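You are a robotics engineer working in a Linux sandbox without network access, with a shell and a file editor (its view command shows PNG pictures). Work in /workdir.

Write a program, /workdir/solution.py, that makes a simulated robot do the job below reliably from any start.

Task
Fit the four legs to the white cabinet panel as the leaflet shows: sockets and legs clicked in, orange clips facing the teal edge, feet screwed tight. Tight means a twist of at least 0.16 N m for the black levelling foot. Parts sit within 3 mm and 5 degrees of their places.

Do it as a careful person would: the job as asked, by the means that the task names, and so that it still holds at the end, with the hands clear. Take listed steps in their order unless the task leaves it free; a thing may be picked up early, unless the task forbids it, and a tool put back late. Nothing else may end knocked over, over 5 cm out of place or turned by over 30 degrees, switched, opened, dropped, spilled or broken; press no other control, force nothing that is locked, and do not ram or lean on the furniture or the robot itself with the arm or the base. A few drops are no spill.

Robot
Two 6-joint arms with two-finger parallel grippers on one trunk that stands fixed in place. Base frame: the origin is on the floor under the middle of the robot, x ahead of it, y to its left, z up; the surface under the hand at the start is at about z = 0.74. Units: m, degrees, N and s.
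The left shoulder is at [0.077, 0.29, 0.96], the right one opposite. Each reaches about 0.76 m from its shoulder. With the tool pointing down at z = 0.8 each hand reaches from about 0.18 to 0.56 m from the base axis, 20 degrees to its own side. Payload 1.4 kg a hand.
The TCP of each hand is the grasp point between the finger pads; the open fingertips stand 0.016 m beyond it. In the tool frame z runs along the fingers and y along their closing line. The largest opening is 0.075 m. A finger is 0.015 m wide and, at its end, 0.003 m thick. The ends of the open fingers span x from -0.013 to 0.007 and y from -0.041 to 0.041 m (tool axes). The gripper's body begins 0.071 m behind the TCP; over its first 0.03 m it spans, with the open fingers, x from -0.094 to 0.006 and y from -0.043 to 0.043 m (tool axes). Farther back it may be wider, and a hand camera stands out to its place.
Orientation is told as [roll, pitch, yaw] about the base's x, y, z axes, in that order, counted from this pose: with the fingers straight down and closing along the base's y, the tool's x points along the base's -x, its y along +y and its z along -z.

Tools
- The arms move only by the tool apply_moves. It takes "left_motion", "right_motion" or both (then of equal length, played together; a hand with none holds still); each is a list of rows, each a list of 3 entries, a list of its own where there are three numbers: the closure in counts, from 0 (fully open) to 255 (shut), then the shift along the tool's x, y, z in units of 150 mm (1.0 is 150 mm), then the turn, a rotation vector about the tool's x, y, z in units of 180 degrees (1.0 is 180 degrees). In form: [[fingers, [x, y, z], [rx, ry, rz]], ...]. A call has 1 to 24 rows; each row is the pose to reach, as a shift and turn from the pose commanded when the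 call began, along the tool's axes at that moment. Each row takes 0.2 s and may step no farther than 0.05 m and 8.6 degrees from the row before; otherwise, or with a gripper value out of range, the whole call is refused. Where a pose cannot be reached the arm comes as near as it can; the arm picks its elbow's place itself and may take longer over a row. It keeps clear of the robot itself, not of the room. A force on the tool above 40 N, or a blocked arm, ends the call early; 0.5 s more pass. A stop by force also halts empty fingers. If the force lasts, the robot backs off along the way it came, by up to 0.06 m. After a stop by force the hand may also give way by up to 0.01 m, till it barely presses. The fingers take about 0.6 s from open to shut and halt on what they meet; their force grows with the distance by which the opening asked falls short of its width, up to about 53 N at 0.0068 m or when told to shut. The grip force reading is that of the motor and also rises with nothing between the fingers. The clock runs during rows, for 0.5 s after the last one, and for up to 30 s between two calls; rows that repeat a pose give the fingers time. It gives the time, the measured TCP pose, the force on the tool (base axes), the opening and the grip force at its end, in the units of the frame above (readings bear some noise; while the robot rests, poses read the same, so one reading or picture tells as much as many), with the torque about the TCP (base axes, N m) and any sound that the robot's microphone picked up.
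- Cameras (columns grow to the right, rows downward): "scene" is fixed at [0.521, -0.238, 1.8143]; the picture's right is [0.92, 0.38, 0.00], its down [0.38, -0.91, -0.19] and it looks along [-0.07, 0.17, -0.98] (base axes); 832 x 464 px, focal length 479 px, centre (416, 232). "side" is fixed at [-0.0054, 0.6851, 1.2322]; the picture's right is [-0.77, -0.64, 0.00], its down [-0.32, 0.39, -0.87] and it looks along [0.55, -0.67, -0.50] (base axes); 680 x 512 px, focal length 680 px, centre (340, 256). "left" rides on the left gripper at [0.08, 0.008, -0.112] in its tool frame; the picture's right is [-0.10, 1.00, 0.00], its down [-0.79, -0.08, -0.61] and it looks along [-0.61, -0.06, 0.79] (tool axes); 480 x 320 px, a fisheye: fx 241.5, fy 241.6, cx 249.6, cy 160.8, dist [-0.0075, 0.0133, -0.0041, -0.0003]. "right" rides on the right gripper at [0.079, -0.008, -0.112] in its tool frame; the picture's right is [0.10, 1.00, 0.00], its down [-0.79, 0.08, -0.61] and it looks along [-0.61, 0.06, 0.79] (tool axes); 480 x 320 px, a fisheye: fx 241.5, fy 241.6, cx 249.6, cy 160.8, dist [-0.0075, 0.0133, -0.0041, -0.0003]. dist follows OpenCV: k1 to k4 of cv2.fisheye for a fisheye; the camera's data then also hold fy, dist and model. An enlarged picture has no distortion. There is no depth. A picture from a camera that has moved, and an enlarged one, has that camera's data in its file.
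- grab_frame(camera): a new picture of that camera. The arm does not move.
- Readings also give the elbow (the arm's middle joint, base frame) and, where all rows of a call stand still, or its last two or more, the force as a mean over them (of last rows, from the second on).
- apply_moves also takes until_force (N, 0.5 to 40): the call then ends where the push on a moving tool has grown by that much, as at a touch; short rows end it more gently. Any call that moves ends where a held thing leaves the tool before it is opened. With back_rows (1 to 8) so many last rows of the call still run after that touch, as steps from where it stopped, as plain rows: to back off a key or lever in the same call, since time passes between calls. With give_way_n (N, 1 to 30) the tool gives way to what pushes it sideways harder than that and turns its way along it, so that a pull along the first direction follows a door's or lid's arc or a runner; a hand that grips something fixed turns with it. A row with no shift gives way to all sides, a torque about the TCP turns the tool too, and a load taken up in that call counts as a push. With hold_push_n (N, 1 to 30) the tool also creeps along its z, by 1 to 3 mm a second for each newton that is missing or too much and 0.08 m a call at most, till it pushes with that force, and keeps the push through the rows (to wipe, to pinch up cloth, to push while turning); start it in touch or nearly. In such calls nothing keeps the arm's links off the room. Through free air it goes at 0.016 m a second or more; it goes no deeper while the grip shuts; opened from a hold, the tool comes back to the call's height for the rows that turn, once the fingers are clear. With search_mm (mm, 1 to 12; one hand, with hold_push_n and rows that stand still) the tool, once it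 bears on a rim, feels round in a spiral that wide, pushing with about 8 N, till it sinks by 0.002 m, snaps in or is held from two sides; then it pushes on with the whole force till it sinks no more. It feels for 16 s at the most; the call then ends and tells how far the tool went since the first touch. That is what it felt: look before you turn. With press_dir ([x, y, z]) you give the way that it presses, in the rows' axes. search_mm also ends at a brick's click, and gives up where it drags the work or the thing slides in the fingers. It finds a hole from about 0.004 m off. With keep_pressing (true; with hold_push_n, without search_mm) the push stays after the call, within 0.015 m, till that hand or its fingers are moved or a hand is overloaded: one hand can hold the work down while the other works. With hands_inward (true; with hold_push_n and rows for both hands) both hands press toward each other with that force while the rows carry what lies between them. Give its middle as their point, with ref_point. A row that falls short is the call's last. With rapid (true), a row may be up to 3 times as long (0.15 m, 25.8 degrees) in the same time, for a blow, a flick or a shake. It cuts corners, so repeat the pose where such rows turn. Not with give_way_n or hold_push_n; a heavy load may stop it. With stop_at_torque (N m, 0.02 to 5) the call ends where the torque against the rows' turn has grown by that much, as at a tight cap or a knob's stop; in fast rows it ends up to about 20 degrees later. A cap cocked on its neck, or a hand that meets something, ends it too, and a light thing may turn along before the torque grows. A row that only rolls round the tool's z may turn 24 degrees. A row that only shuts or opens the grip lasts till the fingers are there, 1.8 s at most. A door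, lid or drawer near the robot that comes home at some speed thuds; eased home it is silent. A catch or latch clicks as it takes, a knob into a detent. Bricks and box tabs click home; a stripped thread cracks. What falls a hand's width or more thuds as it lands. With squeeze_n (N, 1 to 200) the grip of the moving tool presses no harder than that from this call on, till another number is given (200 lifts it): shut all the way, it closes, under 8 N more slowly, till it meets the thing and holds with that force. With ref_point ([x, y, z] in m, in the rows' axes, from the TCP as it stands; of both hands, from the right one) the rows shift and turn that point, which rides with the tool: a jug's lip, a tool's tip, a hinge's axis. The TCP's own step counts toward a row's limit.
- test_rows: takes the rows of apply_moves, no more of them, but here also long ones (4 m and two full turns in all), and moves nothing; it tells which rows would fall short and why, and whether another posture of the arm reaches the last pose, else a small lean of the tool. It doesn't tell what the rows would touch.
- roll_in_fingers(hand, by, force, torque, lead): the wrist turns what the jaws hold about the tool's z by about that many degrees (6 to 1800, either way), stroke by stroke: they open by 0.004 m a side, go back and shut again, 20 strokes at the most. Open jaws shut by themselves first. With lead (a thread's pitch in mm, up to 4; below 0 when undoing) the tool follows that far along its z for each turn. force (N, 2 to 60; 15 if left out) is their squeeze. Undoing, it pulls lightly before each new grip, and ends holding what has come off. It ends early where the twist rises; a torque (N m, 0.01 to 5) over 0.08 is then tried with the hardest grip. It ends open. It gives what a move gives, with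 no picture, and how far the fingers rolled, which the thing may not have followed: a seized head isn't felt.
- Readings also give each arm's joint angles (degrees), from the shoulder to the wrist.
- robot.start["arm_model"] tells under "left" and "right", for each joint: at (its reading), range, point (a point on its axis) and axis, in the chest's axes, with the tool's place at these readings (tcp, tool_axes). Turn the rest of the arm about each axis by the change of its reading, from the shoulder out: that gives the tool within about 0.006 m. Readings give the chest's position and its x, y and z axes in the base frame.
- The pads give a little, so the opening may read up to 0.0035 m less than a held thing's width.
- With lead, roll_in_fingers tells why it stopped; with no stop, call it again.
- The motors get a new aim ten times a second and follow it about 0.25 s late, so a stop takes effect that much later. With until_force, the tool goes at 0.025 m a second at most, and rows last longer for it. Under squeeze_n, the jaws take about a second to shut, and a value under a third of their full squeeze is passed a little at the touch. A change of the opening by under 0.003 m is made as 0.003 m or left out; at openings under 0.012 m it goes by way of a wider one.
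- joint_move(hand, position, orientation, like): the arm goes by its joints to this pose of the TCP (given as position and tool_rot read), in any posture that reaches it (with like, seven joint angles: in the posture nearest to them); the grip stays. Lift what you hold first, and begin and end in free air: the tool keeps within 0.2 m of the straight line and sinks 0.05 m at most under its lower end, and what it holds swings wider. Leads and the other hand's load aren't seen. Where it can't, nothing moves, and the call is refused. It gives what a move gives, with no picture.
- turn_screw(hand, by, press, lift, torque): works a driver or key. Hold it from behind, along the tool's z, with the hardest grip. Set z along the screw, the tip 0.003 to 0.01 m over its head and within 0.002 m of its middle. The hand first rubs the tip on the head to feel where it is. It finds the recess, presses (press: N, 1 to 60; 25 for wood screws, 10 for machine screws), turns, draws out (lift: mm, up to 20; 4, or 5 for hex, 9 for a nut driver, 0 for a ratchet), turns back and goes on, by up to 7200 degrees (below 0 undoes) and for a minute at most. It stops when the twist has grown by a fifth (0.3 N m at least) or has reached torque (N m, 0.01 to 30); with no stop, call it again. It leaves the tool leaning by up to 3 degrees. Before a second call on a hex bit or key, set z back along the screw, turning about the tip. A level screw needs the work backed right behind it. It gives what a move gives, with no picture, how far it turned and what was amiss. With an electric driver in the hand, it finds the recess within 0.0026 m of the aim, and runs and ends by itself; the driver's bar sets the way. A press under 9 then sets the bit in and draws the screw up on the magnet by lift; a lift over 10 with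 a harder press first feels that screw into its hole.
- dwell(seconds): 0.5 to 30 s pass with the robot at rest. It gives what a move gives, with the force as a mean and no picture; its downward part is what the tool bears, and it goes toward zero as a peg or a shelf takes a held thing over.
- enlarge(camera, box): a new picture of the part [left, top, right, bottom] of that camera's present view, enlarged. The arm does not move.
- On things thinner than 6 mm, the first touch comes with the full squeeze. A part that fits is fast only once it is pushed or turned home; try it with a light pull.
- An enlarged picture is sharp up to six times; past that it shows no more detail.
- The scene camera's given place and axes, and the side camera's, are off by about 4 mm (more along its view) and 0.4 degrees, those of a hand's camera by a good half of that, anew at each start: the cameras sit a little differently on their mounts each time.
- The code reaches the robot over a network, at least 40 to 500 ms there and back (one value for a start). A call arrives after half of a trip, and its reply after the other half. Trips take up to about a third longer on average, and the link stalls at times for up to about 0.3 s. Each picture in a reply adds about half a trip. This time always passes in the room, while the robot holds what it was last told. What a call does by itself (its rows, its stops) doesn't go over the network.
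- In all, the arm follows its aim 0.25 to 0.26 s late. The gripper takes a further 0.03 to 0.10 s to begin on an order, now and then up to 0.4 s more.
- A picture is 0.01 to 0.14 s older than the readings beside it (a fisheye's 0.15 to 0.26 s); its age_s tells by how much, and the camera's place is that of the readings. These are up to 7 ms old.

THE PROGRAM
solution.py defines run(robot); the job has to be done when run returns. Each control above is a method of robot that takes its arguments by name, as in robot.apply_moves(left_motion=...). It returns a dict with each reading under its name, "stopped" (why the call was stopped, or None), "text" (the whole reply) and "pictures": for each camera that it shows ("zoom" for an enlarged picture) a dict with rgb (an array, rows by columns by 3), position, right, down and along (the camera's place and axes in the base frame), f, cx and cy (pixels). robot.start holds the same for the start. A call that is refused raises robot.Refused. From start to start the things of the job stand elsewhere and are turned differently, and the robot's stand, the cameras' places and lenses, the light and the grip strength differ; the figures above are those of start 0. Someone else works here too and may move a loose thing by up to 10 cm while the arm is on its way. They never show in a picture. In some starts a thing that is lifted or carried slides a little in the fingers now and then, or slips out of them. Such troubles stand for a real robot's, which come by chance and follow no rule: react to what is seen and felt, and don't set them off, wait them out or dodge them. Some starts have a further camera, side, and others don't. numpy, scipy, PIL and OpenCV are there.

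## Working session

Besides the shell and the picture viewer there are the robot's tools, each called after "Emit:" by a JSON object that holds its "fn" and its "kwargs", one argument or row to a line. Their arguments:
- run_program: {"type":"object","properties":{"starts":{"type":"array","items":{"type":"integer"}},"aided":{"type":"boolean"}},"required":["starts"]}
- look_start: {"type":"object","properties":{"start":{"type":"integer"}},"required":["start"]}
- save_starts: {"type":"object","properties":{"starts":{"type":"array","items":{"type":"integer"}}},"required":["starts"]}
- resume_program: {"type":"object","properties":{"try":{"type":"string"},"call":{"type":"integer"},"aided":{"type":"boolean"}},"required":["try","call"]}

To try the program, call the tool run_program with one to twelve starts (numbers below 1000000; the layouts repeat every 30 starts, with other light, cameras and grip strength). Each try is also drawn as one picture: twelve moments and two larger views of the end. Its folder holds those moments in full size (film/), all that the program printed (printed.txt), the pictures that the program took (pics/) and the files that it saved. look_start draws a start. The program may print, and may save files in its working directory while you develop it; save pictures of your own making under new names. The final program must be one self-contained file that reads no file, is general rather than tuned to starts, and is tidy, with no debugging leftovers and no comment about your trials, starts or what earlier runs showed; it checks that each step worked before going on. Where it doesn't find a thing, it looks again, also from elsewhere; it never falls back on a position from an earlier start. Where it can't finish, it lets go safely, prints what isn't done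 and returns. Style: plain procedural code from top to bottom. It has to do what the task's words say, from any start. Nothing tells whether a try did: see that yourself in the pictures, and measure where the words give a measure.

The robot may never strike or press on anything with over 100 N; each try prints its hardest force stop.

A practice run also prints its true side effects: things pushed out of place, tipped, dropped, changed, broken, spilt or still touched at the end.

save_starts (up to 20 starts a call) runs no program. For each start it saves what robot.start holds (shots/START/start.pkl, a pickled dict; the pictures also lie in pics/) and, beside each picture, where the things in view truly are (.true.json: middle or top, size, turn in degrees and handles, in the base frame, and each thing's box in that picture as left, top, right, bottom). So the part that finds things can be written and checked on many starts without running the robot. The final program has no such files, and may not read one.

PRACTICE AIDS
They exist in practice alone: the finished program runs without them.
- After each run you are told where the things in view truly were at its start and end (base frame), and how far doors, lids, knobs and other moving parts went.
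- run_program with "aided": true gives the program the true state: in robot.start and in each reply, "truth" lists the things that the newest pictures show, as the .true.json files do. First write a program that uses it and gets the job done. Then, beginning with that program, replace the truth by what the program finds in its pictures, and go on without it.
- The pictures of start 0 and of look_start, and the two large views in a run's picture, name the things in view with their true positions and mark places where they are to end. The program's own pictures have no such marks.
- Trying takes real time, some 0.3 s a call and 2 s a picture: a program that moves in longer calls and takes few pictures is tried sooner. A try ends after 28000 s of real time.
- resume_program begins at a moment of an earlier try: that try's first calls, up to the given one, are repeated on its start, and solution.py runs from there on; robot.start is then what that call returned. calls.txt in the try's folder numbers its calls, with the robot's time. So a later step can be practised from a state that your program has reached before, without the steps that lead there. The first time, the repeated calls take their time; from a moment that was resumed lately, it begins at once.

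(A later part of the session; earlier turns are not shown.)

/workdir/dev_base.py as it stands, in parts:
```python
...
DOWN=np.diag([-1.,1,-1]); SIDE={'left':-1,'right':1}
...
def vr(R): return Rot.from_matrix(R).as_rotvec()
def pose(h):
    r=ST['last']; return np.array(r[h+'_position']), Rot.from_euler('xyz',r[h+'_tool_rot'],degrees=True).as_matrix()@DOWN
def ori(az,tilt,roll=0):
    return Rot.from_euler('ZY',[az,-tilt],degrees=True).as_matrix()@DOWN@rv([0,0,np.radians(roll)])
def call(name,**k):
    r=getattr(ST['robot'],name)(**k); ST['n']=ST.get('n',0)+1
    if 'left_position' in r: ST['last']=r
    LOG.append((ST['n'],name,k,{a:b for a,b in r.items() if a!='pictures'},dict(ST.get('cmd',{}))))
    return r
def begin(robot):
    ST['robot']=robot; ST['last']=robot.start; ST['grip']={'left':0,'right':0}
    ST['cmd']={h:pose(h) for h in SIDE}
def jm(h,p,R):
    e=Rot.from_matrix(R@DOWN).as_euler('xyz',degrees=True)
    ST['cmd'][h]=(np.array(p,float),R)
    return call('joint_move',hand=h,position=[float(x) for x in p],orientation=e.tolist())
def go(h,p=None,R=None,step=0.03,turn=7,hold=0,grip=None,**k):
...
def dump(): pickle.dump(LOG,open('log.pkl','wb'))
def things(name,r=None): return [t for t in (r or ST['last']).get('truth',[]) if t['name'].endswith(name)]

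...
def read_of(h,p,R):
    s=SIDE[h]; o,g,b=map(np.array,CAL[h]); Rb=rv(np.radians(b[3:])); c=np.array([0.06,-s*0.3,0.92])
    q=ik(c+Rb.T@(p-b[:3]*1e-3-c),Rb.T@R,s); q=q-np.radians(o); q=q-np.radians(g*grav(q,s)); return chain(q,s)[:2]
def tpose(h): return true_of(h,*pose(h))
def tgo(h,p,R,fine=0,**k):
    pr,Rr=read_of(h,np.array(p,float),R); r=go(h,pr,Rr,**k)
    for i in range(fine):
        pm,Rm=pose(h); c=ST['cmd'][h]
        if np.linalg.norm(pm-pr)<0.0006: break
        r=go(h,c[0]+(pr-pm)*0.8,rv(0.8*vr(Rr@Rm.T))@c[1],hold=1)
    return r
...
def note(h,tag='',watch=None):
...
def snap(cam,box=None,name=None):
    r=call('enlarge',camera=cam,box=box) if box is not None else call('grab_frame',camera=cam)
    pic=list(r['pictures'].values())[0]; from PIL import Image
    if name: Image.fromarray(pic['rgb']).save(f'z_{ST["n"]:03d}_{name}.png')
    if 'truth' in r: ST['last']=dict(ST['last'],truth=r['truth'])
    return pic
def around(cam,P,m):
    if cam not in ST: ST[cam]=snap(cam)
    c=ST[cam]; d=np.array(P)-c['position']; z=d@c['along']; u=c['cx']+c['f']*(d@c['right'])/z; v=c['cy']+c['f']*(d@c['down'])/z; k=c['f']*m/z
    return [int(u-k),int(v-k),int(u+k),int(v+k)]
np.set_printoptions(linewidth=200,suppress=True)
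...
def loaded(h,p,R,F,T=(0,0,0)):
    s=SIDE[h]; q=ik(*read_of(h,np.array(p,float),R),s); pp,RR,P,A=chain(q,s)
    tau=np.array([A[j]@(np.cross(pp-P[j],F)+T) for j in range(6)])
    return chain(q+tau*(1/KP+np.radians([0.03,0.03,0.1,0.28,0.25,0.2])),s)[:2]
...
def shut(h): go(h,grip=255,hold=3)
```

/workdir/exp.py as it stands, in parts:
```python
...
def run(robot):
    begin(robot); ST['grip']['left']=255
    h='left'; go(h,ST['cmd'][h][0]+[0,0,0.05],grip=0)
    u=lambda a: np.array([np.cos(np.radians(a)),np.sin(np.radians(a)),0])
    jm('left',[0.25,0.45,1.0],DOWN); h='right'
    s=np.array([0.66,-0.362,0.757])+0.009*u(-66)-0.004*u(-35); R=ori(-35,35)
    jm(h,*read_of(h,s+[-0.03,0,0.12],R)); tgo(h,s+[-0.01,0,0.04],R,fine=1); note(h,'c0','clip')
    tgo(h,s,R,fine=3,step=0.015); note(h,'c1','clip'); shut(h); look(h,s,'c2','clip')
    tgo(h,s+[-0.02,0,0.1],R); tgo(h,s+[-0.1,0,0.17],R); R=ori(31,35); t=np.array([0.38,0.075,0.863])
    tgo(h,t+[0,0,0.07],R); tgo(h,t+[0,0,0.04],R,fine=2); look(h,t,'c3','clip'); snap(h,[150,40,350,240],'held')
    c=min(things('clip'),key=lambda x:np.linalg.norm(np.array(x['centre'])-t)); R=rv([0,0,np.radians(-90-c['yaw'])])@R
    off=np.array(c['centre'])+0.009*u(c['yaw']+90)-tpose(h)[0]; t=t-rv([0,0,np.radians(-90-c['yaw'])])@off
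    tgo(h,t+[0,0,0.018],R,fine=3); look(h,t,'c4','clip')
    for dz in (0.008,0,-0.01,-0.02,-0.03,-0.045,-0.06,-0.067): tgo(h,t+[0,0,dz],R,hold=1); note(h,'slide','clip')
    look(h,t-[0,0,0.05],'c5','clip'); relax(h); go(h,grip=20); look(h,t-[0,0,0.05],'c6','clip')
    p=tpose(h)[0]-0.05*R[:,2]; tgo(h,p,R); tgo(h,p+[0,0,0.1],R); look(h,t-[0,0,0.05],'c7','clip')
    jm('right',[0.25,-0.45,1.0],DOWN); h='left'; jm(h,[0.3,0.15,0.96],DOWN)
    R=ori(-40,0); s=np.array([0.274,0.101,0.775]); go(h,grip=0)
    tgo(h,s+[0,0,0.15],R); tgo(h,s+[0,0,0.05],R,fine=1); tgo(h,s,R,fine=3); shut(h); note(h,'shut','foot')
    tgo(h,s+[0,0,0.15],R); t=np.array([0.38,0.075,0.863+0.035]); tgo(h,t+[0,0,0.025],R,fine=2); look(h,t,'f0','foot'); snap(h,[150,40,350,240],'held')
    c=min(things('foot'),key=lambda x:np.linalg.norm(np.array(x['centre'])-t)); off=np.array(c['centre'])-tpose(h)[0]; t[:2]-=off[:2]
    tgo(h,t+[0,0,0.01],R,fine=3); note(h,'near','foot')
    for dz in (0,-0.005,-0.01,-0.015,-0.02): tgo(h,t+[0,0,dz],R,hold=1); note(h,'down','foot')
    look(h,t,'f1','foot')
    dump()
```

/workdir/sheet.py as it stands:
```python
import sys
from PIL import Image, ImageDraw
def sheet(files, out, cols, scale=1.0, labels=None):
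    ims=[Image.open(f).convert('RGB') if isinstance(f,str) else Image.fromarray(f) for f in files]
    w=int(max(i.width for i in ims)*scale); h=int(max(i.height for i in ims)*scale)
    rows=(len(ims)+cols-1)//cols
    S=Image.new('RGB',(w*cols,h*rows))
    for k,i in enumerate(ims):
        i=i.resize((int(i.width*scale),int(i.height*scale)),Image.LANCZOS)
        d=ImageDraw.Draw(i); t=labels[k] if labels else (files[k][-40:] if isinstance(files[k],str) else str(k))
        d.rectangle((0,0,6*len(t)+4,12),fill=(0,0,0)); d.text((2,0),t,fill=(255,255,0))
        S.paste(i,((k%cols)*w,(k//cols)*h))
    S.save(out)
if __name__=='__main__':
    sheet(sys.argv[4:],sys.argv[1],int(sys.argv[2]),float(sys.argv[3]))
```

Emit:
{"fn": "resume_program", "kwargs": {
  "try": "runs/009_start0",
  "call": 105,
  "aided": true
}}

```text
start 0: the program crashed; ended at 161 s after 25 calls; force stops 0; side effects: none; picture: runs/012_start0/film.png
truly, at the start (base frame, m): white cabinet panel middle [0.452, -0.03, 0.749], turned -90.0 degrees; orange plinth clip middle [0.747, 0.214, 0.748], turned -70.0 degrees; orange plinth clip middle [0.66, -0.362, 0.748], turned -156.0 degrees; black leg socket middle [0.421, 0.191, 0.764], turned -82.0 degrees; grey cabinet leg middle [0.302, 0.321, 0.756], turned 141.0 degrees; black levelling foot middle [0.542, 0.313, 0.757], turned -110.0 degrees; black leg socket middle [0.44, -0.247, 0.764], turned -90.0 degrees; grey cabinet leg middle [0.34, -0.398, 0.756], turned -73.0 degrees; black levelling foot middle [0.268, -0.184, 0.757], turned 81.0 degrees; black leg socket middle [0.573, 0.201, 0.76], turned -158.0 degrees; grey cabinet leg middle [0.304, 0.194, 0.756], turned -56.0 degrees; black levelling foot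 middle [0.274, 0.101, 0.757], turned 166.0 degrees; black leg socket middle [0.584, -0.243, 0.76], turned -147.0 degrees; grey cabinet leg middle [0.473, -0.359, 0.756], turned -105.0 degrees; black levelling foot middle [0.327, -0.294, 0.757], turned -22.0 degrees; socket rack middle [0.485, -0.247, 0.748], turned -90.0 degrees
truly, at the end (base frame, m): white cabinet panel middle [0.452, -0.03, 0.749], turned -90.0 degrees; orange plinth clip middle [0.747, 0.214, 0.748], turned -70.0 degrees; orange plinth clip middle [0.721, -0.374, 0.748], turned -148.0 degrees; black leg socket middle [0.38, 0.075, 0.766], turned -82.0 degrees; grey cabinet leg middle [0.302, 0.321, 0.756], turned 141.0 degrees; black levelling foot middle [0.542, 0.313, 0.757], turned -110.0 degrees; black leg socket middle [0.44, -0.247, 0.764], turned -90.0 degrees; grey cabinet leg middle [0.34, -0.398, 0.756], turned -73.0 degrees; black levelling foot middle [0.268, -0.184, 0.757], turned 81.0 degrees; black leg socket middle [0.573, 0.201, 0.76], turned -158.0 degrees; grey cabinet leg middle [0.38, 0.075, 0.813], turned 148.0 degrees; black levelling foot middle [0.274, 0.101, 0.757], turned 166.0 degrees; black leg socket middle [0.584, -0.243, 0.76], turned -147.0 degrees; grey cabinet leg middle [0.473, -0.359, 0.756], turned -105.0 degrees; black levelling foot middle [0.327, -0.294, 0.757], turned -22.0 degrees; socket rack middle [0.466, 0.197, 0.748], turned -82.0 degrees
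Traceback (most recent call last):
  File "solution.py", line 126, in run
    tgo(h,t+[0,0,0.018],R,fine=3); look(h,t,'c4','clip')
                                   ~~~~^^^^^^^^^^^^^^^^^
  File "solution.py", line 113, in look
    def look(h,t,name,watch): snap('side',around('side',t,0.08),name); note(h,name,watch)
                              ~~~~^^^^^^^^^^^^^^^^^^^^^^^^^^^^^^^^^^^
  File "solution.py", line 90, in snap
    r=call('enlarge',camera=cam,box=box) if box is not None else call('grab_frame',camera=cam)
      ~~~~^^^^^^^^^^^^^^^^^^^^^^^^^^^^^^
  File "solution.py", line 13, in call
    r=getattr(ST['robot'],name)(**k); ST['n']=ST.get('n',0)+1
Refused: 772 is not a number from 0 to 680
```

```bash
cd /workdir && d=$(ls -d runs/* | tail -1); cat $d/notes.txt | sed -E 's/ q\[[^]]*\]//; s/\[.stops so far[^]]*\]//' | cut -c1-200; python3 sheet.py v/a.png 4 0.5 $d/z_*.png
```

```text
5 c0 p[ 652.3 -367.8  798.6] lag[ 1. -1.  4.] 4mm 0.9deg F[-3.4, 0.7, 0.9] g0.075 [0.72, -0.367, 0.748] y-162.0 t0  
9 c1 p[ 661.9 -367.9  759.2] lag[2. 1. 9.] 10mm 0.4deg F[0.3, 1.0, 1.9] g0.075 [0.72, -0.367, 0.748] y-162.0 t0  
12 c2 p[ 662.6 -370.3  758.7] lag[ 3. -1.  9.] 9mm 1.2deg F[0.78, 0.31, 1.86] g0.0 [0.721, -0.374, 0.748] y-148.0 t0  
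19 c3 p[378.6  75.6 902. ] lag[ 1. -1.  3.] 4mm 0.2deg F[1.3, -0.4, 0.7] g0.0 [0.747, 0.214, 0.748] y-70.0 t0  
```

View /workdir/v/a.png

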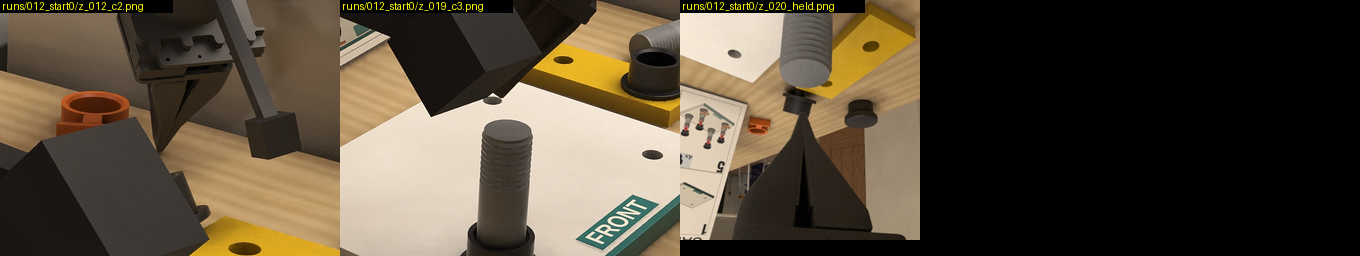

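```bash
cd /workdir && python3 - <<'EOF'
s=open('exp.py').read()
s=s.replace("""    tgo(h,s,R,fine=3,step=0.015); note(h,'c1','clip')""","""    snap('scene'); c=min(things('clip'),key=lambda x:np.linalg.norm(np.array(x['centre'])-s)); s=np.array(c['centre'])+[0,0,0.008]+0.009*u(c['yaw']+90)-0.004*u(-25); R=ori(-25,47)
    tgo(h,s+[-0.01,0,0.04],R,fine=1)
    tgo(h,s,R,fine=3,step=0.015); note(h,'c1','clip')""").replace("R=ori(31,35); t=np","R=ori(45,47); t=np")
open('exp.py','w').write(s)
s=open('dev_base.py').read()
s=s.replace("return [int(u-k),int(v-k),int(u+k),int(v+k)]","H,W=c['rgb'].shape[:2]; return [int(np.clip(u-k,0,W-20)),int(np.clip(v-k,0,H-20)),int(np.clip(u+k,20,W)),int(np.clip(v+k,20,H))]")
open('dev_base.py','w').write(s)
EOF
cat dev_base.py exp.py > solution.py
```

```text
(no output)
```

Emit:
{"fn": "resume_program", "kwargs": {
  "try": "runs/009_start0",
  "call": 105,
  "aided": true
}}

```text
start 0: the program ran to its end; ended at 211 s after 71 calls; force stops 2, the hardest at 45 N; side effects: none; picture: runs/013_start0/film.png
truly, at the start (base frame, m): white cabinet panel middle [0.452, -0.03, 0.749], turned -90.0 degrees; orange plinth clip middle [0.747, 0.214, 0.748], turned -70.0 degrees; orange plinth clip middle [0.66, -0.362, 0.748], turned -156.0 degrees; black leg socket middle [0.421, 0.191, 0.764], turned -82.0 degrees; grey cabinet leg middle [0.302, 0.321, 0.756], turned 141.0 degrees; black levelling foot middle [0.542, 0.313, 0.757], turned -110.0 degrees; black leg socket middle [0.44, -0.247, 0.764], turned -90.0 degrees; grey cabinet leg middle [0.34, -0.398, 0.756], turned -73.0 degrees; black levelling foot middle [0.268, -0.184, 0.757], turned 81.0 degrees; black leg socket middle [0.573, 0.201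, 0.76], turned -158.0 degrees; grey cabinet leg middle [0.304, 0.194, 0.756], turned -56.0 degrees; black levelling foot middle [0.274, 0.101, 0.757], turned 166.0 degrees; black leg socket middle [0.584, -0.243, 0.76], turned -147.0 degrees; grey cabinet leg middle [0.473, -0.359, 0.756], turned -105.0 degrees; black levelling foot middle [0.327, -0.294, 0.757], turned -22.0 degrees; socket rack middle [0.485, -0.247, 0.748], turned -90.0 degrees
truly, at the end (base frame, m): white cabinet panel middle [0.452, -0.03, 0.749], turned -90.0 degrees; orange plinth clip middle [0.747, 0.214, 0.748], turned -70.0 degrees; orange plinth clip middle [0.371, 0.074, 0.794], turned -90.0 degrees; black leg socket middle [0.38, 0.075, 0.766], turned -82.0 degrees; grey cabinet leg middle [0.302, 0.321, 0.756], turned 141.0 degrees; black levelling foot middle [0.542, 0.313, 0.757], turned -110.0 degrees; black leg socket middle [0.44, -0.247, 0.764], turned -90.0 degrees; grey cabinet leg middle [0.34, -0.398, 0.756], turned -73.0 degrees; black levelling foot middle [0.268, -0.184, 0.757], turned 81.0 degrees; black leg socket middle [0.573, 0.201, 0.76], turned -158.0 degrees; grey cabinet leg middle [0.38, 0.075, 0.813], turned 148.0 degrees; black levelling foot middle [0.274, 0.101, 0.757], turned 166.0 degrees; black leg socket middle [0.584, -0.243, 0.76], turned -147.0 degrees; grey cabinet leg middle [0.473, -0.359, 0.756], turned -105.0 degrees; black levelling foot middle [0.327, -0.294, 0.757], turned -22.0 degrees; socket rack middle [0.466, 0.197, 0.748], turned -82.0 degrees
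```

```bash
cd /workdir && d=$(ls -d runs/* | tail -1); cat $d/notes.txt | sed -E 's/ q\[[^]]*\]//; s/\[.stops so far[^]]*\]//' | cut -c1-200; python3 sheet.py v/a.png 4 0.5 $d/z_*.png
```

```text
5 c0 p[ 652.3 -367.8  798.6] lag[ 1. -1.  4.] 4mm 0.9deg F[-3.4, 0.7, 0.9] g0.075 [0.72, -0.367, 0.748] y-162.0 t0  
12 c1 p[ 722.3 -374.2  757.8] lag[10. -1. 14.] 17mm 3.0deg F[-2.6, 0.4, 1.7] g0.075 [0.72, -0.366, 0.748] y-160.0 t0  
15 c2 p[ 720.4 -376.5  757.7] lag[ 8. -3. 14.] 16mm 2.4deg F[0.75, -0.22, 1.31] g0.0417 [0.718, -0.367, 0.748] y-161.0 t1  
22 c3 p[379.4  75.3 901.5] lag[-1. -3. -3.] 4mm 0.4deg F[0.8, 1.7, -1.0] g0.0417 [0.371, 0.077, 0.893] y-90.0 t1  
28 c4 p[380.9  74.3 889.8] lag[-1. -1.  0.] 2mm 0.3deg F[-2.1, -1.5, 0.2] g0.0417 [0.372, 0.076, 0.882] y-90.0 t1  
29 slide p[379.4  72.1 881.5] lag[ 0. -1.  2.] 2mm 0.2deg F[0.4, 0.3, 0.1] g0.0417 [0.371, 0.074, 0.874] y-90.0 t1  
30 slide p[379.6  72.4 873.8] lag[ 0. -1.  2.] 3mm 0.1deg F[0.2, 0.8, 0.6] g0.0417 [0.371, 0.075, 0.866] y-90.0 t1  
31 slide p[378.2  73.2 863.7] lag[-1. -0.  2.] 3mm 0.2deg F[3.4, 4.2, -0.2] g0.0417 [0.371, 0.074, 0.855] y-90.0 t1  
32 slide p[379.1  72.6 853.3] lag[-0. -1.  2.] 2mm 0.1deg F[0.0, -0.8, 1.3] g0.0417 [0.371, 0.075, 0.845] y-90.0 t1  
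33 slide p[378.8  73.2 843. ] lag[-1. -0.  2.] 2mm 0.1deg F[-0.6, 0.0, 1.5] g0.0417 [0.371, 0.075, 0.834] y-90.0 t1  
34 slide p[379.3  73.5 826.3] lag[-0.  0. -0.] 0mm 0.1deg F[0.0, 0.7, 0.5] g0.0417 [0.371, 0.075, 0.818] y-90.0 t1  
35 slide p[379.1  73.  812.9] lag[-0. -0.  1.] 2mm 0.1deg F[-0.2, -0.9, 0.2] g0.0417 [0.371, 0.075, 0.804] y-90.0 t1  
36 slide p[379.8  73.2 804.5] lag[ 1. -0.  0.] 1mm 0.2deg F[-2.2, -1.8, 2.1] g0.0417 [0.371, 0.075, 0.796] y-90.0 t1  
37 c5 p[379.8  73.2 804.5] lag[ 1. -0.  0.] 1mm 0.2deg F[-2.2, -1.8, 2.1] g0.0417 [0.371, 0.075, 0.796] y-90.0 t1  
41 c6 p[378.8  73.7 804.6] lag[-1.  0.  0.] 1mm 0.0deg F[0.42, 0.18, 0.39] g0.0697 [0.37, 0.075, 0.794] y-90.0 t0  
44 c7 p[351.9  47.4 935.2] lag[-1. -0. -4.] 4mm 0.7deg F[-0.1, -0.7, -1.5] g0.0697 [0.37, 0.075, 0.794] y-90.0 t0  
55 shut p[276.6 104.  807.7] lag[ 1. -5. -7.] 8mm 1.8deg F[-0.89, 0.6, 0.78] g0.0 [0.274, 0.101, 0.757] y166.0 t0  
60 f0 p[380.5  75.  921. ] lag[ 1. -6. -7.] 9mm 2.8deg F[3.5, -2.4, 0.3] g0.0 [0.274, 0.101, 0.757] y166.0 t0  
65 near p[437.2  73.6 884.9] lag[-22.  -4. -19.] 29mm 5.7deg F[0.1, -0.5, -0.8] g0.0 [0.274, 0.101, 0.757] y166.0 t0  ['left hand out of reach, approached as far as the arm can: row 1 (row 1: joint 4 
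66 down p[424.6  70.9 865.9] lag[-21.  -2. -17.] 27mm 4.8deg F[-10.6, 6.7, -2.1] g0.0 [0.274, 0.101, 0.757] y166.0 t0  
67 down p[427.   67.4 866.8] lag[-19.  -5. -13.] 24mm 5.2deg F[-2.3, 1.6, -0.2] g0.0 [0.274, 0.101, 0.757] y166.0 t0  
68 down p[428.5  66.5 861.4] lag[-19.  -5. -14.] 24mm 5.0deg F[7.3, -3.4, 0.4] g0.0 [0.274, 0.101, 0.757] y166.0 t0  
69 down p[429.8  65.2 859.3] lag[-19.  -6. -12.] 23mm 5.1deg F[9.3, -4.7, 0.7] g0.0 [0.274, 0.101, 0.757] y166.0 t0  
70 down p[429.7  63.9 854.6] lag[-20.  -7. -12.] 24mm 5.0deg F[-2.0, 1.1, 0.0] g0.0 [0.274, 0.101, 0.757] y166.0 t0  
71 f1 p[429.7  63.9 854.6] lag[-20.  -7. -12.] 24mm 5.0deg F[-2.0, 1.1, 0.0] g0.0 [0.274, 0.101, 0.757] y166.0 t0  
```

View /workdir/v/a.png

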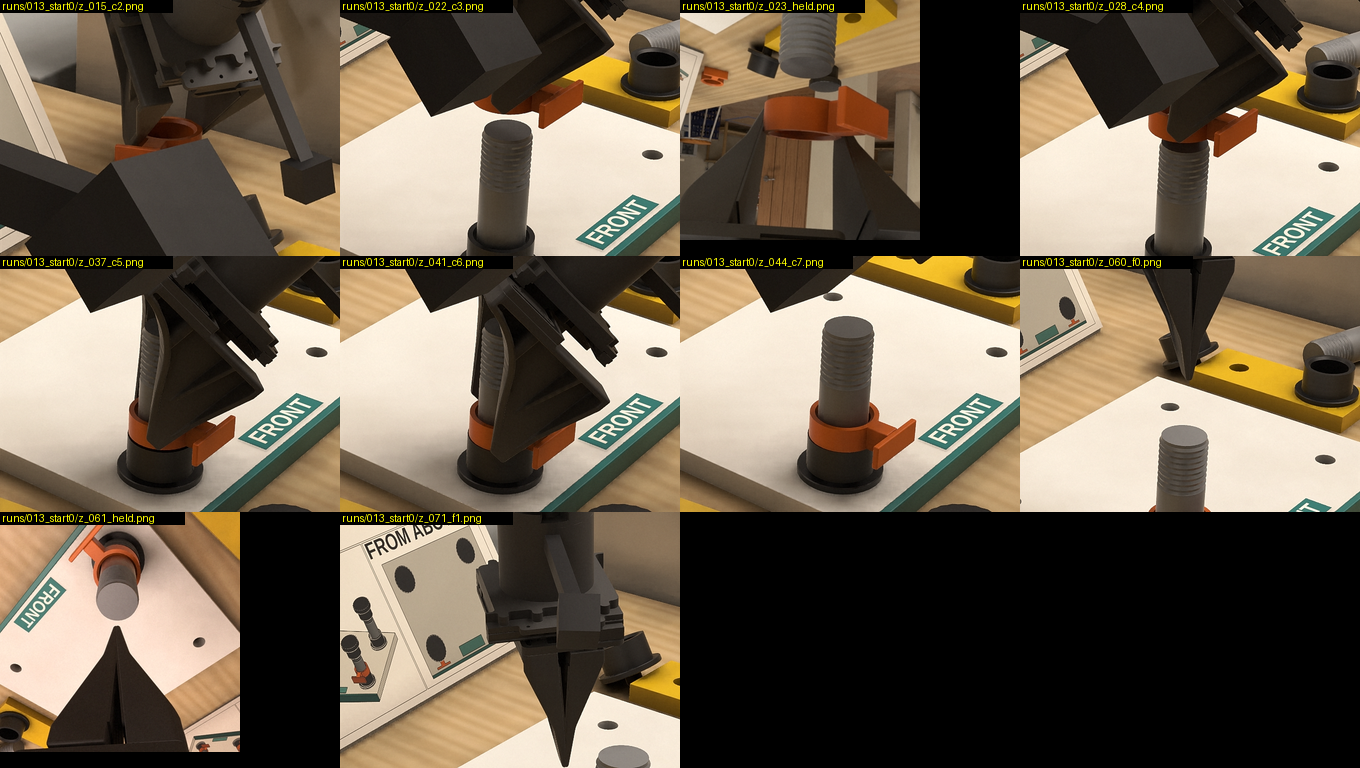

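```bash
cd /workdir && cat > exp.py <<'EOF'
def look(h,t,name,watch): snap('side',around('side',t,0.08),name); note(h,name,watch)
def run(robot):
    begin(robot)
    jm('right',[0.25,-0.45,1.0],DOWN); h='left'
    R=ori(-90,0); s=np.array([0.274,0.101,0.775]); jm(h,*read_of(h,s+[0,0,0.15],R))
    tgo(h,s+[0,0,0.05],R,fine=1); tgo(h,s,R,fine=3); shut(h); note(h,'shut','foot')
    tgo(h,s+[0,0,0.15],R); R=ori(-40,0); t=np.array([0.38,0.075,0.863+0.035]); tgo(h,t+[0,0,0.025],R,fine=2); look(h,t,'f0','foot'); snap(h,[150,40,350,240],'held')
    c=min(things('foot'),key=lambda x:np.linalg.norm(np.array(x['centre'])-t)); off=np.array(c['centre'])-tpose(h)[0]; t[:2]-=off[:2]
    tgo(h,t+[0,0,0.01],R,fine=3); note(h,'near','foot')
    for dz in (0,-0.005,-0.01,-0.015,-0.02): tgo(h,t+[0,0,dz],R,hold=1); note(h,'down','foot')
    look(h,t,'f1','foot')
    for i in range(7):
        r=call('roll_in_fingers',hand=h,by=360,lead=4,torque=0.25); print([l for l in r['text'].split('\n') if not l.startswith(('left_','right_','chest','truth'))]); ST['cmd'][h]=pose(h); look(h,t,'roll','foot')
    dump()
EOF
cat dev_base.py exp.py > solution.py
```

```text
(no output)
```

Emit:
{"fn": "resume_program", "kwargs": {
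  "try": "runs/013_start0",
  "call": 149,
  "aided": true
}}

```text
start 0: the program ran to its end; ended at 596 s after 40 calls; force stops 0; side effects: none; picture: runs/014_start0/film.png
truly, at the start (base frame, m): white cabinet panel middle [0.452, -0.03, 0.749], turned -90.0 degrees; orange plinth clip middle [0.747, 0.214, 0.748], turned -70.0 degrees; orange plinth clip middle [0.66, -0.362, 0.748], turned -156.0 degrees; black leg socket middle [0.421, 0.191, 0.764], turned -82.0 degrees; grey cabinet leg middle [0.302, 0.321, 0.756], turned 141.0 degrees; black levelling foot middle [0.542, 0.313, 0.757], turned -110.0 degrees; black leg socket middle [0.44, -0.247, 0.764], turned -90.0 degrees; grey cabinet leg middle [0.34, -0.398, 0.756], turned -73.0 degrees; black levelling foot middle [0.268, -0.184, 0.757], turned 81.0 degrees; black leg socket middle [0.573, 0.201, 0.76], turned -158.0 degrees; grey cabinet leg middle [0.304, 0.194, 0.756], turned -56.0 degrees; black levelling foot middle [0.274, 0.101, 0.757], turned 166.0 degrees; black leg socket middle [0.584, -0.243, 0.76], turned -147.0 degrees; grey cabinet leg middle [0.473, -0.359, 0.756], turned -105.0 degrees; black levelling foot middle [0.327, -0.294, 0.757], turned -22.0 degrees; socket rack middle [0.485, -0.247, 0.748], turned -90.0 degrees
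truly, at the end (base frame, m): white cabinet panel middle [0.452, -0.026, 0.749], turned -91.0 degrees; orange plinth clip middle [0.747, 0.214, 0.748], turned -70.0 degrees; orange plinth clip middle [0.373, 0.08, 0.794], turned -90.0 degrees; black leg socket middle [0.382, 0.081, 0.766], turned -84.0 degrees; grey cabinet leg middle [0.302, 0.321, 0.756], turned 141.0 degrees; black levelling foot middle [0.542, 0.313, 0.757], turned -110.0 degrees; black leg socket middle [0.44, -0.247, 0.764], turned -90.0 degrees; grey cabinet leg middle [0.34, -0.398, 0.756], turned -73.0 degrees; black levelling foot middle [0.268, -0.184, 0.757], turned 81.0 degrees; black leg socket middle [0.573, 0.201, 0.76], turned -158.0 degrees; grey cabinet leg middle [0.382, 0.081, 0.813], turned 147.0 degrees; black levelling foot middle [0.382, 0.081, 0.87], turned 110.0 degrees; black leg socket middle [0.584, -0.243, 0.76], turned -147.0 degrees; grey cabinet leg middle [0.473, -0.359, 0.756], turned -105.0 degrees; black levelling foot middle [0.327, -0.294, 0.757], turned -22.0 degrees; socket rack middle [0.466, 0.197, 0.748], turned -82.0 degrees
['time: 265.5', 'stops so far: 1, the hardest at 40 N', 'fingers rolled: 93.0', 'strokes: 5', 'stopped: the arm has no room for the strokes']
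['time: 321.7', 'stops so far: 1, the hardest at 40 N', 'fingers rolled: 3.0', 'strokes: 3', 'stopped: the arm has no room for the strokes']
['time: 379.2', 'stops so far: 1, the hardest at 40 N', 'fingers rolled: 3.0', 'strokes: 3', 'stopped: the arm has no room for the strokes']
['time: 433.5', 'stops so far: 1, the hardest at 40 N', 'fingers rolled: 3.0', 'strokes: 3', 'stopped: the arm has no room for the strokes']
['time: 483.0', 'stops so far: 1, the hardest at 40 N', 'fingers rolled: 3.0', 'strokes: 3', 'stopped: the arm has no room for the strokes']
['time: 547.5', 'stops so far: 1, the hardest at 40 N', 'fingers rolled: 3.0', 'strokes: 3']
['time: 595.7', 'stops so far: 1, the hardest at 40 N', 'fingers rolled: 0.0', 'strokes: 0', 'stopped: the grip shut on nothing']
```

```bash
cd /workdir && d=$(ls -d runs/* | tail -1); cat $d/notes.txt | sed -E 's/ q\[[^]]*\]//; s/\[.stops so far[^]]*\]//' | cut -c1-150; python3 sheet.py v/a.png 5 0.4 $d/z_*.png
```

```text
9 shut p[273.4 102.4 773.1] lag[ 0. -2.  0.] 2mm 0.2deg F[0.16, -1.07, 0.93] g0.0549 [0.275, 0.101, 0.757] y166.0 t0  
15 f0 p[380.2  75.2 922.7] lag[ 0. -2. -0.] 2mm 0.6deg F[0.6, -0.5, 0.4] g0.0549 [0.382, 0.073, 0.906] y-144.0 t0  
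20 near p[377.6  77.4 906.4] lag[-1. -1. -5.] 5mm 0.8deg F[1.6, -1.0, -0.6] g0.0549 [0.379, 0.075, 0.89] y-144.0 t0  
21 down p[377.7  77.7 897.4] lag[-1.  0. -1.] 1mm 0.2deg F[-2.0, 0.4, -0.4] g0.0549 [0.38, 0.075, 0.881] y-144.0 t0  
22 down p[377.4  77.8 892.1] lag[-1.  1. -1.] 1mm 0.2deg F[-0.3, -0.3, -0.5] g0.0549 [0.379, 0.076, 0.876] y-144.0 t0  
23 down p[378.   77.7 890.5] lag[-0.  0.  2.] 2mm 0.2deg F[-1.6, 0.0, 0.0] g0.0549 [0.38, 0.076, 0.874] y-144.0 t0  
24 down p[377.9  77.2 887.2] lag[-0.  0.  4.] 4mm 0.3deg F[1.2, -0.5, 2.2] g0.0549 [0.38, 0.076, 0.871] y-144.0 t0  
25 down p[377.8  77.2 887.1] lag[-0.  0.  9.] 9mm 0.3deg F[2.9, -1.4, 5.1] g0.0549 [0.38, 0.076, 0.871] y-144.0 t0  
26 f1 p[377.8  77.2 887.1] lag[-0.  0.  9.] 9mm 0.3deg F[2.9, -1.4, 5.1] g0.0549 [0.38, 0.076, 0.871] y-144.0 t0  
28 roll p[375.5  76.1 874.8] lag[0. 0. 0.] 11mm 112.0deg F[1.2, -0.2, -0.4] g0.0538 [0.38, 0.076, 0.87] y127.0 t0 the arm has no room for the strokes 
30 roll p[372.4  75.3 856.8] lag[0. 0. 0.] 28mm 112.4deg F[-0.6, 0.0, -0.6] g0.0518 [0.38, 0.077, 0.87] y127.0 t0 the arm has no room for the strokes 
32 roll p[369.1  74.3 840.8] lag[0. 0. 0.] 44mm 113.3deg F[1.5, 0.1, -0.6] g0.0498 [0.379, 0.078, 0.87] y127.0 t0 the arm has no room for the strokes 
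34 roll p[363.2  73.9 828.5] lag[0. 0. 0.] 57mm 114.2deg F[-0.3, 1.5, -0.2] g0.0451 [0.379, 0.079, 0.87] y126.0 t0 the arm has no room for the strokes
36 roll p[361.8  72.3 823.4] lag[0. 0. 0.] 63mm 114.1deg F[-1.0, 0.5, 2.9] g0.0426 [0.379, 0.079, 0.87] y123.0 t0 the arm has no room for the strokes 
38 roll p[357.5  71.  823.4] lag[0. 0. 0.] 64mm 114.9deg F[-0.06, 0.23, 0.23] g0.075 [0.38, 0.079, 0.87] y111.0 t0  ['fingers rolled: 3.0', 'strokes: 
40 roll p[349.4  68.7 823. ] lag[0. 0. 0.] 67mm 115.9deg F[0.35, -0.38, -0.02] g0.0 [0.382, 0.081, 0.87] y110.0 t0 the grip shut on nothing ['fingers 
```

View /workdir/v/a.png

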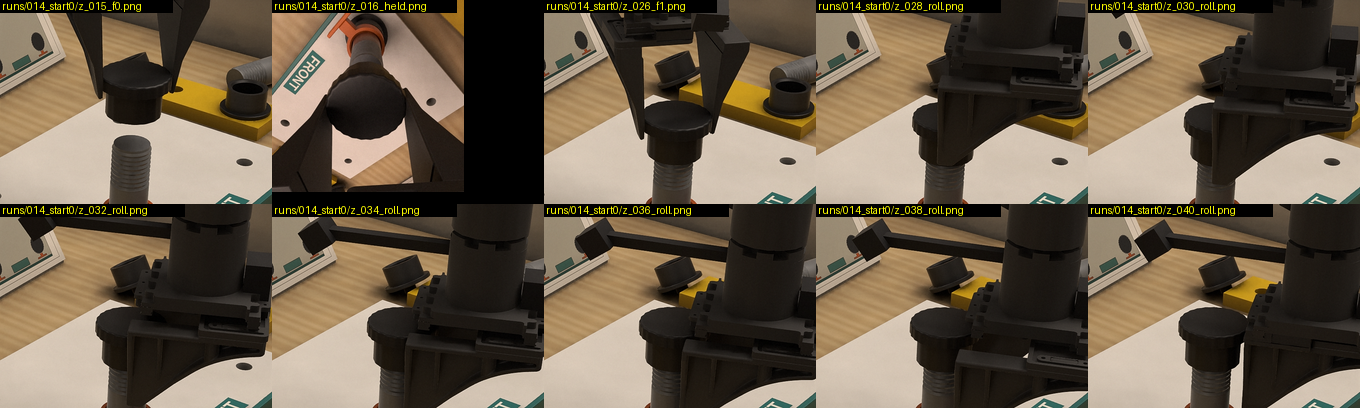

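```bash
cd /workdir && cat >> dev_base.py <<'EOF'
def path(h,poses,grip=None,**k):
    p0,R0=ST['cmd'][h]
    if grip is not None: ST['grip'][h]=grip
    rows=[];w0=np.zeros(3)
    for p,R in poses:
        w=vr(R0.T@R); n=np.linalg.norm(w)
        if n>1 and w@w0<0: w=w*(1-2*np.pi/n)
        w0=w; rows.append([ST['grip'][h],(R0.T@(p-p0)/0.15).tolist(),(w/np.pi).tolist()])
    ST['cmd'][h]=ST['asked']=poses[-1]
    r=call('apply_moves',**{h+'_motion':rows},**k)
    if r['stopped'] or any('out of reach' in x for x in r): ST['cmd'][h]=pose(h)
    return r
EOF
cat > exp.py <<'EOF'
def look(h,t,name,watch): snap('side',around('side',t,0.08),name); note(h,name,watch)
def run(robot):
    begin(robot); h='left'; ST['grip'][h]=255
    jm(h,*pose(h)); t=np.array([0.380,0.075,0.887]); go(h,grip=20)
    a=-40
    def arc(a0,a1,z0,z1,F,hold=0,**k):
        n=int(np.ceil(abs(a1-a0)/8)); P=[loaded(h,[t[0],t[1],z0+(z1-z0)*i/n],ori(a0+(a1-a0)*i/n,0),np.array([0,0,-F])) for i in range(1,n+1)]
        return path(h,P+P[-1:]*hold,**k)
    arc(-40,40,t[2],t[2],0)
    for i in range(9):
        snap('side'); c=min(things('foot'),key=lambda x:np.linalg.norm(np.array(x['centre'])-t)); t=np.array(c['centre'])+[0,0,0.017]
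        tgo(h,t,ori(40,0),fine=2); shut(h); note(h,'shut','foot')
        for a in (40,-40):
            z=t[2]-(40-a)/360*0.004
            r=arc(a,a-80,z,z-0.0009,3,hold=2); snap('side'); note(h,f"turn T{r['left_torque']} rot{np.degrees(vr(pose(h)[1]@ST['cmd'][h][1].T)).round(1)}",'foot')
        go(h,grip=20); arc(-120,40,t[2],t[2],0)
    look(h,t,'end','foot')
    dump()
EOF
cat dev_base.py exp.py > solution.py
```

```text
(no output)
```

Emit:
{"fn": "resume_program", "kwargs": {
  "try": "runs/014_start0",
  "call": 174,
  "aided": true
}}

```text
start 0: the program ran to its end; ended at 369 s after 103 calls; force stops 0; side effects: leg tube on the floor; leg foot on the floor; picture: runs/015_start0/film.png
truly, at the start (base frame, m): white cabinet panel middle [0.452, -0.03, 0.749], turned -90.0 degrees; orange plinth clip middle [0.747, 0.214, 0.748], turned -70.0 degrees; orange plinth clip middle [0.66, -0.362, 0.748], turned -156.0 degrees; black leg socket middle [0.421, 0.191, 0.764], turned -82.0 degrees; grey cabinet leg middle [0.302, 0.321, 0.756], turned 141.0 degrees; black levelling foot middle [0.542, 0.313, 0.757], turned -110.0 degrees; black leg socket middle [0.44, -0.247, 0.764], turned -90.0 degrees; grey cabinet leg middle [0.34, -0.398, 0.756], turned -73.0 degrees; black levelling foot middle [0.268, -0.184, 0.757], turned 81.0 degrees; black leg socket middle [0.573, 0.201, 0.76], turned -158.0 degrees; grey cabinet leg middle [0.304, 0.194, 0.756], turned -56.0 degrees; black levelling foot middle [0.274, 0.101, 0.757], turned 166.0 degrees; black leg socket middle [0.584, -0.243, 0.76], turned -147.0 degrees; grey cabinet leg middle [0.473, -0.359, 0.756], turned -105.0 degrees; black levelling foot middle [0.327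, -0.294, 0.757], turned -22.0 degrees; socket rack middle [0.485, -0.247, 0.748], turned -90.0 degrees
truly, at the end (base frame, m): white cabinet panel middle [0.478, -0.002, 0.749], turned -73.0 degrees; orange plinth clip middle [0.751, 0.215, 0.748], turned -73.0 degrees; orange plinth clip middle [0.37, 0.075, 0.794], turned -74.0 degrees; black leg socket middle [0.379, 0.078, 0.766], turned -66.0 degrees; grey cabinet leg middle [0.89, -0.035, 0.016], turned 176.0 degrees; black levelling foot middle [0.609, 0.327, 0.757], turned -59.0 degrees; black leg socket middle [0.432, -0.276, 0.764], turned -88.0 degrees; grey cabinet leg middle [0.34, -0.398, 0.756], turned -73.0 degrees; black levelling foot middle [0.676, -0.474, 0.026], turned 163.0 degrees; black leg socket middle [0.697, 0.205, 0.76], turned -75.0 degrees; grey cabinet leg middle [0.379, 0.078, 0.813], turned 165.0 degrees; black levelling foot middle [0.379, 0.078, 0.859], turned -127.0 degrees; black leg socket middle [0.584, -0.243, 0.76], turned -147.0 degrees; grey cabinet leg middle [0.491, -0.365, 0.756], turned -16.0 degrees; black levelling foot middle [0.327, -0.294, 0.757], turned -22.0 degrees; bar handle middle [0.401, -0.517, 0.894], turned -91.0 degrees
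```

```bash
cd /workdir && d=$(ls -d runs/* | tail -1); cat $d/notes.txt | sed -E 's/ q\[[^]]*\]//; s/\[.stops so far[^]]*\]//' | cut -c1-220
```

```text
8 shut p[379.5  77.5 889.3] lag[-1.  1. -2.] 2mm 0.4deg F[1.63, -0.93, 0.37] g0.0549 [0.38, 0.075, 0.871] y-144.0 t0  
10 turn T[0.09, -0.23, 0.06] rot[-0.2 -0.2  0.9] p[379.5  75.8 888.4] lag[-1.  1.  9.] 10mm 1.0deg F[-3.9, 1.12, 3.06] g0.0549 [0.38, 0.075, 0.87] y137.0 t0  
12 turn T[0.04, 0.08, 0.07] rot[ 0.1 -0.6  0.7] p[377.6  75.6 887.2] lag[ 1. -0.  9.] 10mm 0.9deg F[3.4, -3.1, 5.19] g0.0549 [0.38, 0.075, 0.869] y57.0 t0  
18 shut p[378.7  76.1 885.6] lag[-3.  0. -2.] 4mm 0.9deg F[-1.1, 0.37, -0.11] g0.0549 [0.381, 0.075, 0.869] y57.0 t0  
20 turn T[0.0, -0.23, 0.07] rot[0.4 0.3 0.5] p[378.6  75.9 884.8] lag[-2.  2.  8.] 9mm 0.7deg F[0.11, -0.49, 2.81] g0.0549 [0.381, 0.075, 0.868] y-23.0 t0  
22 turn T[0.0, -0.1, 0.06] rot[ 0.3 -0.9  0.9] p[378.5  76.5 883.4] lag[2. 2. 8.] 8mm 1.3deg F[3.09, -2.86, 3.65] g0.0549 [0.381, 0.075, 0.867] y-102.0 t0  
29 shut p[380.1  76.4 883.4] lag[-4.  1. -3.] 5mm 0.9deg F[2.79, -1.71, 0.17] g0.0549 [0.381, 0.075, 0.867] y-102.0 t0  
31 turn T[0.1, -0.24, 0.02] rot[ 0.2 -0.1  0.8] p[379.6  75.2 882.6] lag[-2.  1.  8.] 8mm 0.8deg F[-1.18, -0.01, 3.58] g0.0549 [0.381, 0.075, 0.866] y179.0 t0  
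33 turn T[0.09, 0.03, 0.02] rot[ 0.3 -0.9  0.4] p[379.   76.  881.3] lag[1. 1. 8.] 8mm 1.1deg F[3.51, -3.46, 4.0] g0.0549 [0.382, 0.076, 0.865] y98.0 t0  
40 shut p[381.1  76.9 882.5] lag[-2.  1. -2.] 3mm 0.7deg F[0.59, -0.22, -0.06] g0.0549 [0.382, 0.076, 0.865] y98.0 t0  
42 turn T[0.01, -0.05, 0.02] rot[-0.1 -0.1  0.6] p[380.6  75.3 881.7] lag[-2.  0.  9.] 9mm 0.6deg F[-1.43, 1.12, 2.7] g0.0549 [0.382, 0.076, 0.865] y19.0 t0  
44 turn T[0.14, 0.2, 0.02] rot[ 0.  -0.7  0.4] p[380.1  76.5 880.6] lag[1. 1. 9.] 9mm 0.8deg F[3.89, -4.41, 5.31] g0.0546 [0.382, 0.076, 0.864] y-61.0 t0  
51 shut p[381.8  76.9 880.8] lag[-2.  0. -2.] 3mm 0.6deg F[-1.1, 0.07, -0.38] g0.0546 [0.383, 0.075, 0.864] y-61.0 t0  
53 turn T[0.04, -0.1, 0.02] rot[ 0.  -0.   0.7] p[381.4  75.6 880.1] lag[-1.  1.  8.] 8mm 0.7deg F[1.4, -1.49, 3.27] g0.0546 [0.383, 0.075, 0.863] y-140.0 t0  
55 turn T[0.06, 0.19, 0.01] rot[-0.  -0.8  0.5] p[380.2  75.9 878.8] lag[2. 0. 8.] 8mm 0.9deg F[3.36, -3.14, 4.28] g0.0546 [0.383, 0.076, 0.862] y140.0 t0  
62 shut p[382.6  77.  878.3] lag[-1. -1. -2.] 3mm 0.6deg F[1.37, -1.33, 0.27] g0.0543 [0.383, 0.075, 0.862] y139.0 t0  
64 turn T[-0.19, -0.1, 0.08] rot[-0.3 -0.2  0.7] p[383.4  75.3 877.6] lag[-0.  0.  8.] 8mm 0.8deg F[-4.86, 3.91, 1.47] g0.0543 [0.385, 0.076, 0.861] y61.0 t0  
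66 turn T[0.28, 0.47, 0.1] rot[ 0.  -0.6  0.5] p[382.3  75.8 876.4] lag[ 3. -0.  8.] 8mm 0.7deg F[6.52, -4.41, 4.66] g0.0543 [0.385, 0.076, 0.86] y-20.0 t0  
73 shut p[384.9  77.3 877.2] lag[-1. -0.  1.] 2mm 0.5deg F[-0.8, 0.18, 0.59] g0.0546 [0.386, 0.075, 0.86] y-20.0 t0  
75 turn T[-0.05, -0.12, 0.07] rot[0.1 0.  0.7] p[384.   75.2 876.5] lag[-2.  0.  9.] 9mm 0.7deg F[-3.13, 2.0, 1.69] g0.0546 [0.386, 0.075, 0.859] y-99.0 t0  
77 turn T[0.12, 0.21, 0.43] rot[-0.1 -0.6  2.5] p[381.9  76.2 875.6] lag[0. 0. 9.] 9mm 2.5deg F[2.59, -3.24, 4.69] g0.0546 [0.384, 0.076, 0.859] y-177.0 t0  
84 shut p[383.2  76.9 875.7] lag[-2. -0. -2.] 3mm 0.6deg F[0.69, -0.67, -0.11] g0.0549 [0.385, 0.076, 0.859] y-177.0 t0  
86 turn T[0.17, -0.17, 0.46] rot[-0.1 -0.5  3.3] p[382.7  71.9 875.6] lag[-2. -3.  9.] 9mm 3.3deg F[1.58, -2.55, 3.73] g0.0549 [0.384, 0.07, 0.859] y107.0 t0  ['heard: thud']
88 turn T[-0.04, 0.18, 0.44] rot[-2.   0.4  3.4] p[376.8  71.1 875.2] lag[-4. -5. 10.] 11mm 3.9deg F[1.12, -2.65, 4.61] g0.0549 [0.378, 0.069, 0.859] y28.0 t0  ['heard: thud']
95 shut p[377.1  69.5 875.4] lag[-1.  1. -3.] 3mm 0.6deg F[-1.04, 1.0, 0.23] g0.0546 [0.378, 0.068, 0.859] y28.0 t0  
97 turn T[-0.04, -0.03, 0.47] rot[0.6 0.4 4. ] p[375.6  72.4 875.7] lag[-3.  4.  9.] 11mm 4.1deg F[1.88, -0.02, 4.12] g0.0546 [0.376, 0.074, 0.859] y-48.0 t0  
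99 turn T[0.18, 0.29, 0.52] rot[ 1.4 -1.4  3.9] p[377.4  77.7 875.1] lag[ 3.  9. 10.] 13mm 4.3deg F[5.6, -3.66, 4.1] g0.0546 [0.381, 0.079, 0.859] y-128.0 t0  
103 end p[378.5  71.4 872.7] lag[ 1.  2. -3.] 4mm 0.9deg F[7.0, -4.8, 0.0] g0.0697 [0.379, 0.078, 0.859] y-127.0 t0  
```

```bash
cd /workdir && cat > exp.py <<'EOF'
def look(h,t,name,watch): snap('side',around('side',t,0.08),name); note(h,name,watch)
def ramp(h,t,R,f0,f1):
    P=[loaded(h,t,R,np.array([0,0,-f])) for f in (f0,f1)]
    n=int(np.ceil(max(np.linalg.norm(P[0][0]-P[1][0])/0.04,np.degrees(np.linalg.norm(vr(P[0][1]@P[1][1].T)))/7.5)))
    return [loaded(h,t,R,np.array([0,0,-f])) for f in np.linspace(f0,f1,n+1)[1:]]
def run(robot):
    begin(robot); h='right'; jm('left',[0.25,0.45,1.0],DOWN)
    R=ori(10,38); s=np.array([0.440,-0.247,0.783]); t=np.array([0.530,0.075,0.785])
    jm(h,*read_of(h,s+[0,0,0.1],R)); go(h,grip=30)
    tgo(h,s+[0,0,0.05],R,fine=1); tgo(h,s,R,fine=2,step=0.015); shut(h); note(h,'shut','socket')
    tgo(h,s+[0,0,0.08],R,step=0.015); R=ori(38,38)
    tgo(h,t+[0,0,0.05],R,fine=1); look(h,t,'over','socket')
    c=min(things('socket'),key=lambda x:np.linalg.norm(np.array(x['centre'])-t)); off=np.array(c['centre'])-tpose(h)[0]; t=np.array([0.53,0.075,0.766])-off
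    tgo(h,t+[0,0,0.03],R,fine=2); tgo(h,t+[0,0,0.017],R,fine=3); note(h,'near','socket')
    t[2]+=0.004
    path(h,[read_of(h,t,R)]+ramp(h,t,R,0,6)); note(h,'f6','socket')
    for f in (14,18,22,26,30,35,40,46):
        up=ramp(h,t,R,6,f)
        r=path(h,up+up[-1:]*2+ramp(h,t,R,f,6)); print(f,len(up),r['stopped']); look(h,t,f'pulse{f}','socket')
        if r['stopped']: break
    dump()
EOF
cat dev_base.py exp.py > solution.py
```

```text
(no output)
```

Emit:
{"fn": "run_program", "kwargs": {
  "starts": [0],
  "aided": true
}}

```text
start 0: the program ran to its end; ended at 39 s after 30 calls; force stops 0; side effects: leg socket is still touched; picture: runs/016_start0/film.png
truly, at the start (base frame, m): white cabinet panel middle [0.452, -0.03, 0.749], turned -90.0 degrees; orange plinth clip middle [0.747, 0.214, 0.748], turned -70.0 degrees; orange plinth clip middle [0.66, -0.362, 0.748], turned -156.0 degrees; black leg socket middle [0.421, 0.191, 0.764], turned -82.0 degrees; grey cabinet leg middle [0.302, 0.321, 0.756], turned 141.0 degrees; black levelling foot middle [0.542, 0.313, 0.757], turned -110.0 degrees; black leg socket middle [0.44, -0.247, 0.764], turned -90.0 degrees; grey cabinet leg middle [0.34, -0.398, 0.756], turned -73.0 degrees; black levelling foot middle [0.268, -0.184, 0.757], turned 81.0 degrees; black leg socket middle [0.573, 0.201, 0.76], turned -158.0 degrees; grey cabinet leg middle [0.304, 0.194, 0.756], turned -56.0 degrees; black levelling foot middle [0.274, 0.101, 0.757], turned 166.0 degrees; black leg socket middle [0.584, -0.243, 0.76], turned -147.0 degrees; grey cabinet leg middle [0.473, -0.359, 0.756], turned -105.0 degrees; black levelling foot middle [0.327, -0.294, 0.757], turned -22.0 degrees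; socket rack middle [0.485, -0.247, 0.748], turned -90.0 degrees
truly, at the end (base frame, m): white cabinet panel middle [0.452, -0.03, 0.749], turned -90.0 degrees; orange plinth clip middle [0.747, 0.214, 0.748], turned -70.0 degrees; orange plinth clip middle [0.66, -0.362, 0.748], turned -156.0 degrees; black leg socket middle [0.421, 0.191, 0.764], turned -82.0 degrees; grey cabinet leg middle [0.302, 0.321, 0.756], turned 141.0 degrees; black levelling foot middle [0.542, 0.313, 0.757], turned -110.0 degrees; black leg socket middle [0.53, 0.075, 0.766], turned -64.0 degrees; grey cabinet leg middle [0.34, -0.398, 0.756], turned -73.0 degrees; black levelling foot middle [0.268, -0.184, 0.757], turned 81.0 degrees; black leg socket middle [0.573, 0.201, 0.76], turned -158.0 degrees; grey cabinet leg middle [0.304, 0.194, 0.756], turned -56.0 degrees; black levelling foot middle [0.274, 0.101, 0.757], turned 166.0 degrees; black leg socket middle [0.584, -0.243, 0.76], turned -147.0 degrees; grey cabinet leg middle [0.473, -0.359, 0.756], turned -105.0 degrees; black levelling foot middle [0.327, -0.294, 0.757], turned -22.0 degrees; socket rack middle [0.466, 0.197, 0.748], turned -82.0 degrees
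14 2 None
18 3 None
22 4 None
26 5 None
30 6 stopped in row 8 (right hand): the arm was blocked; the commanded pose is now the measured one
```

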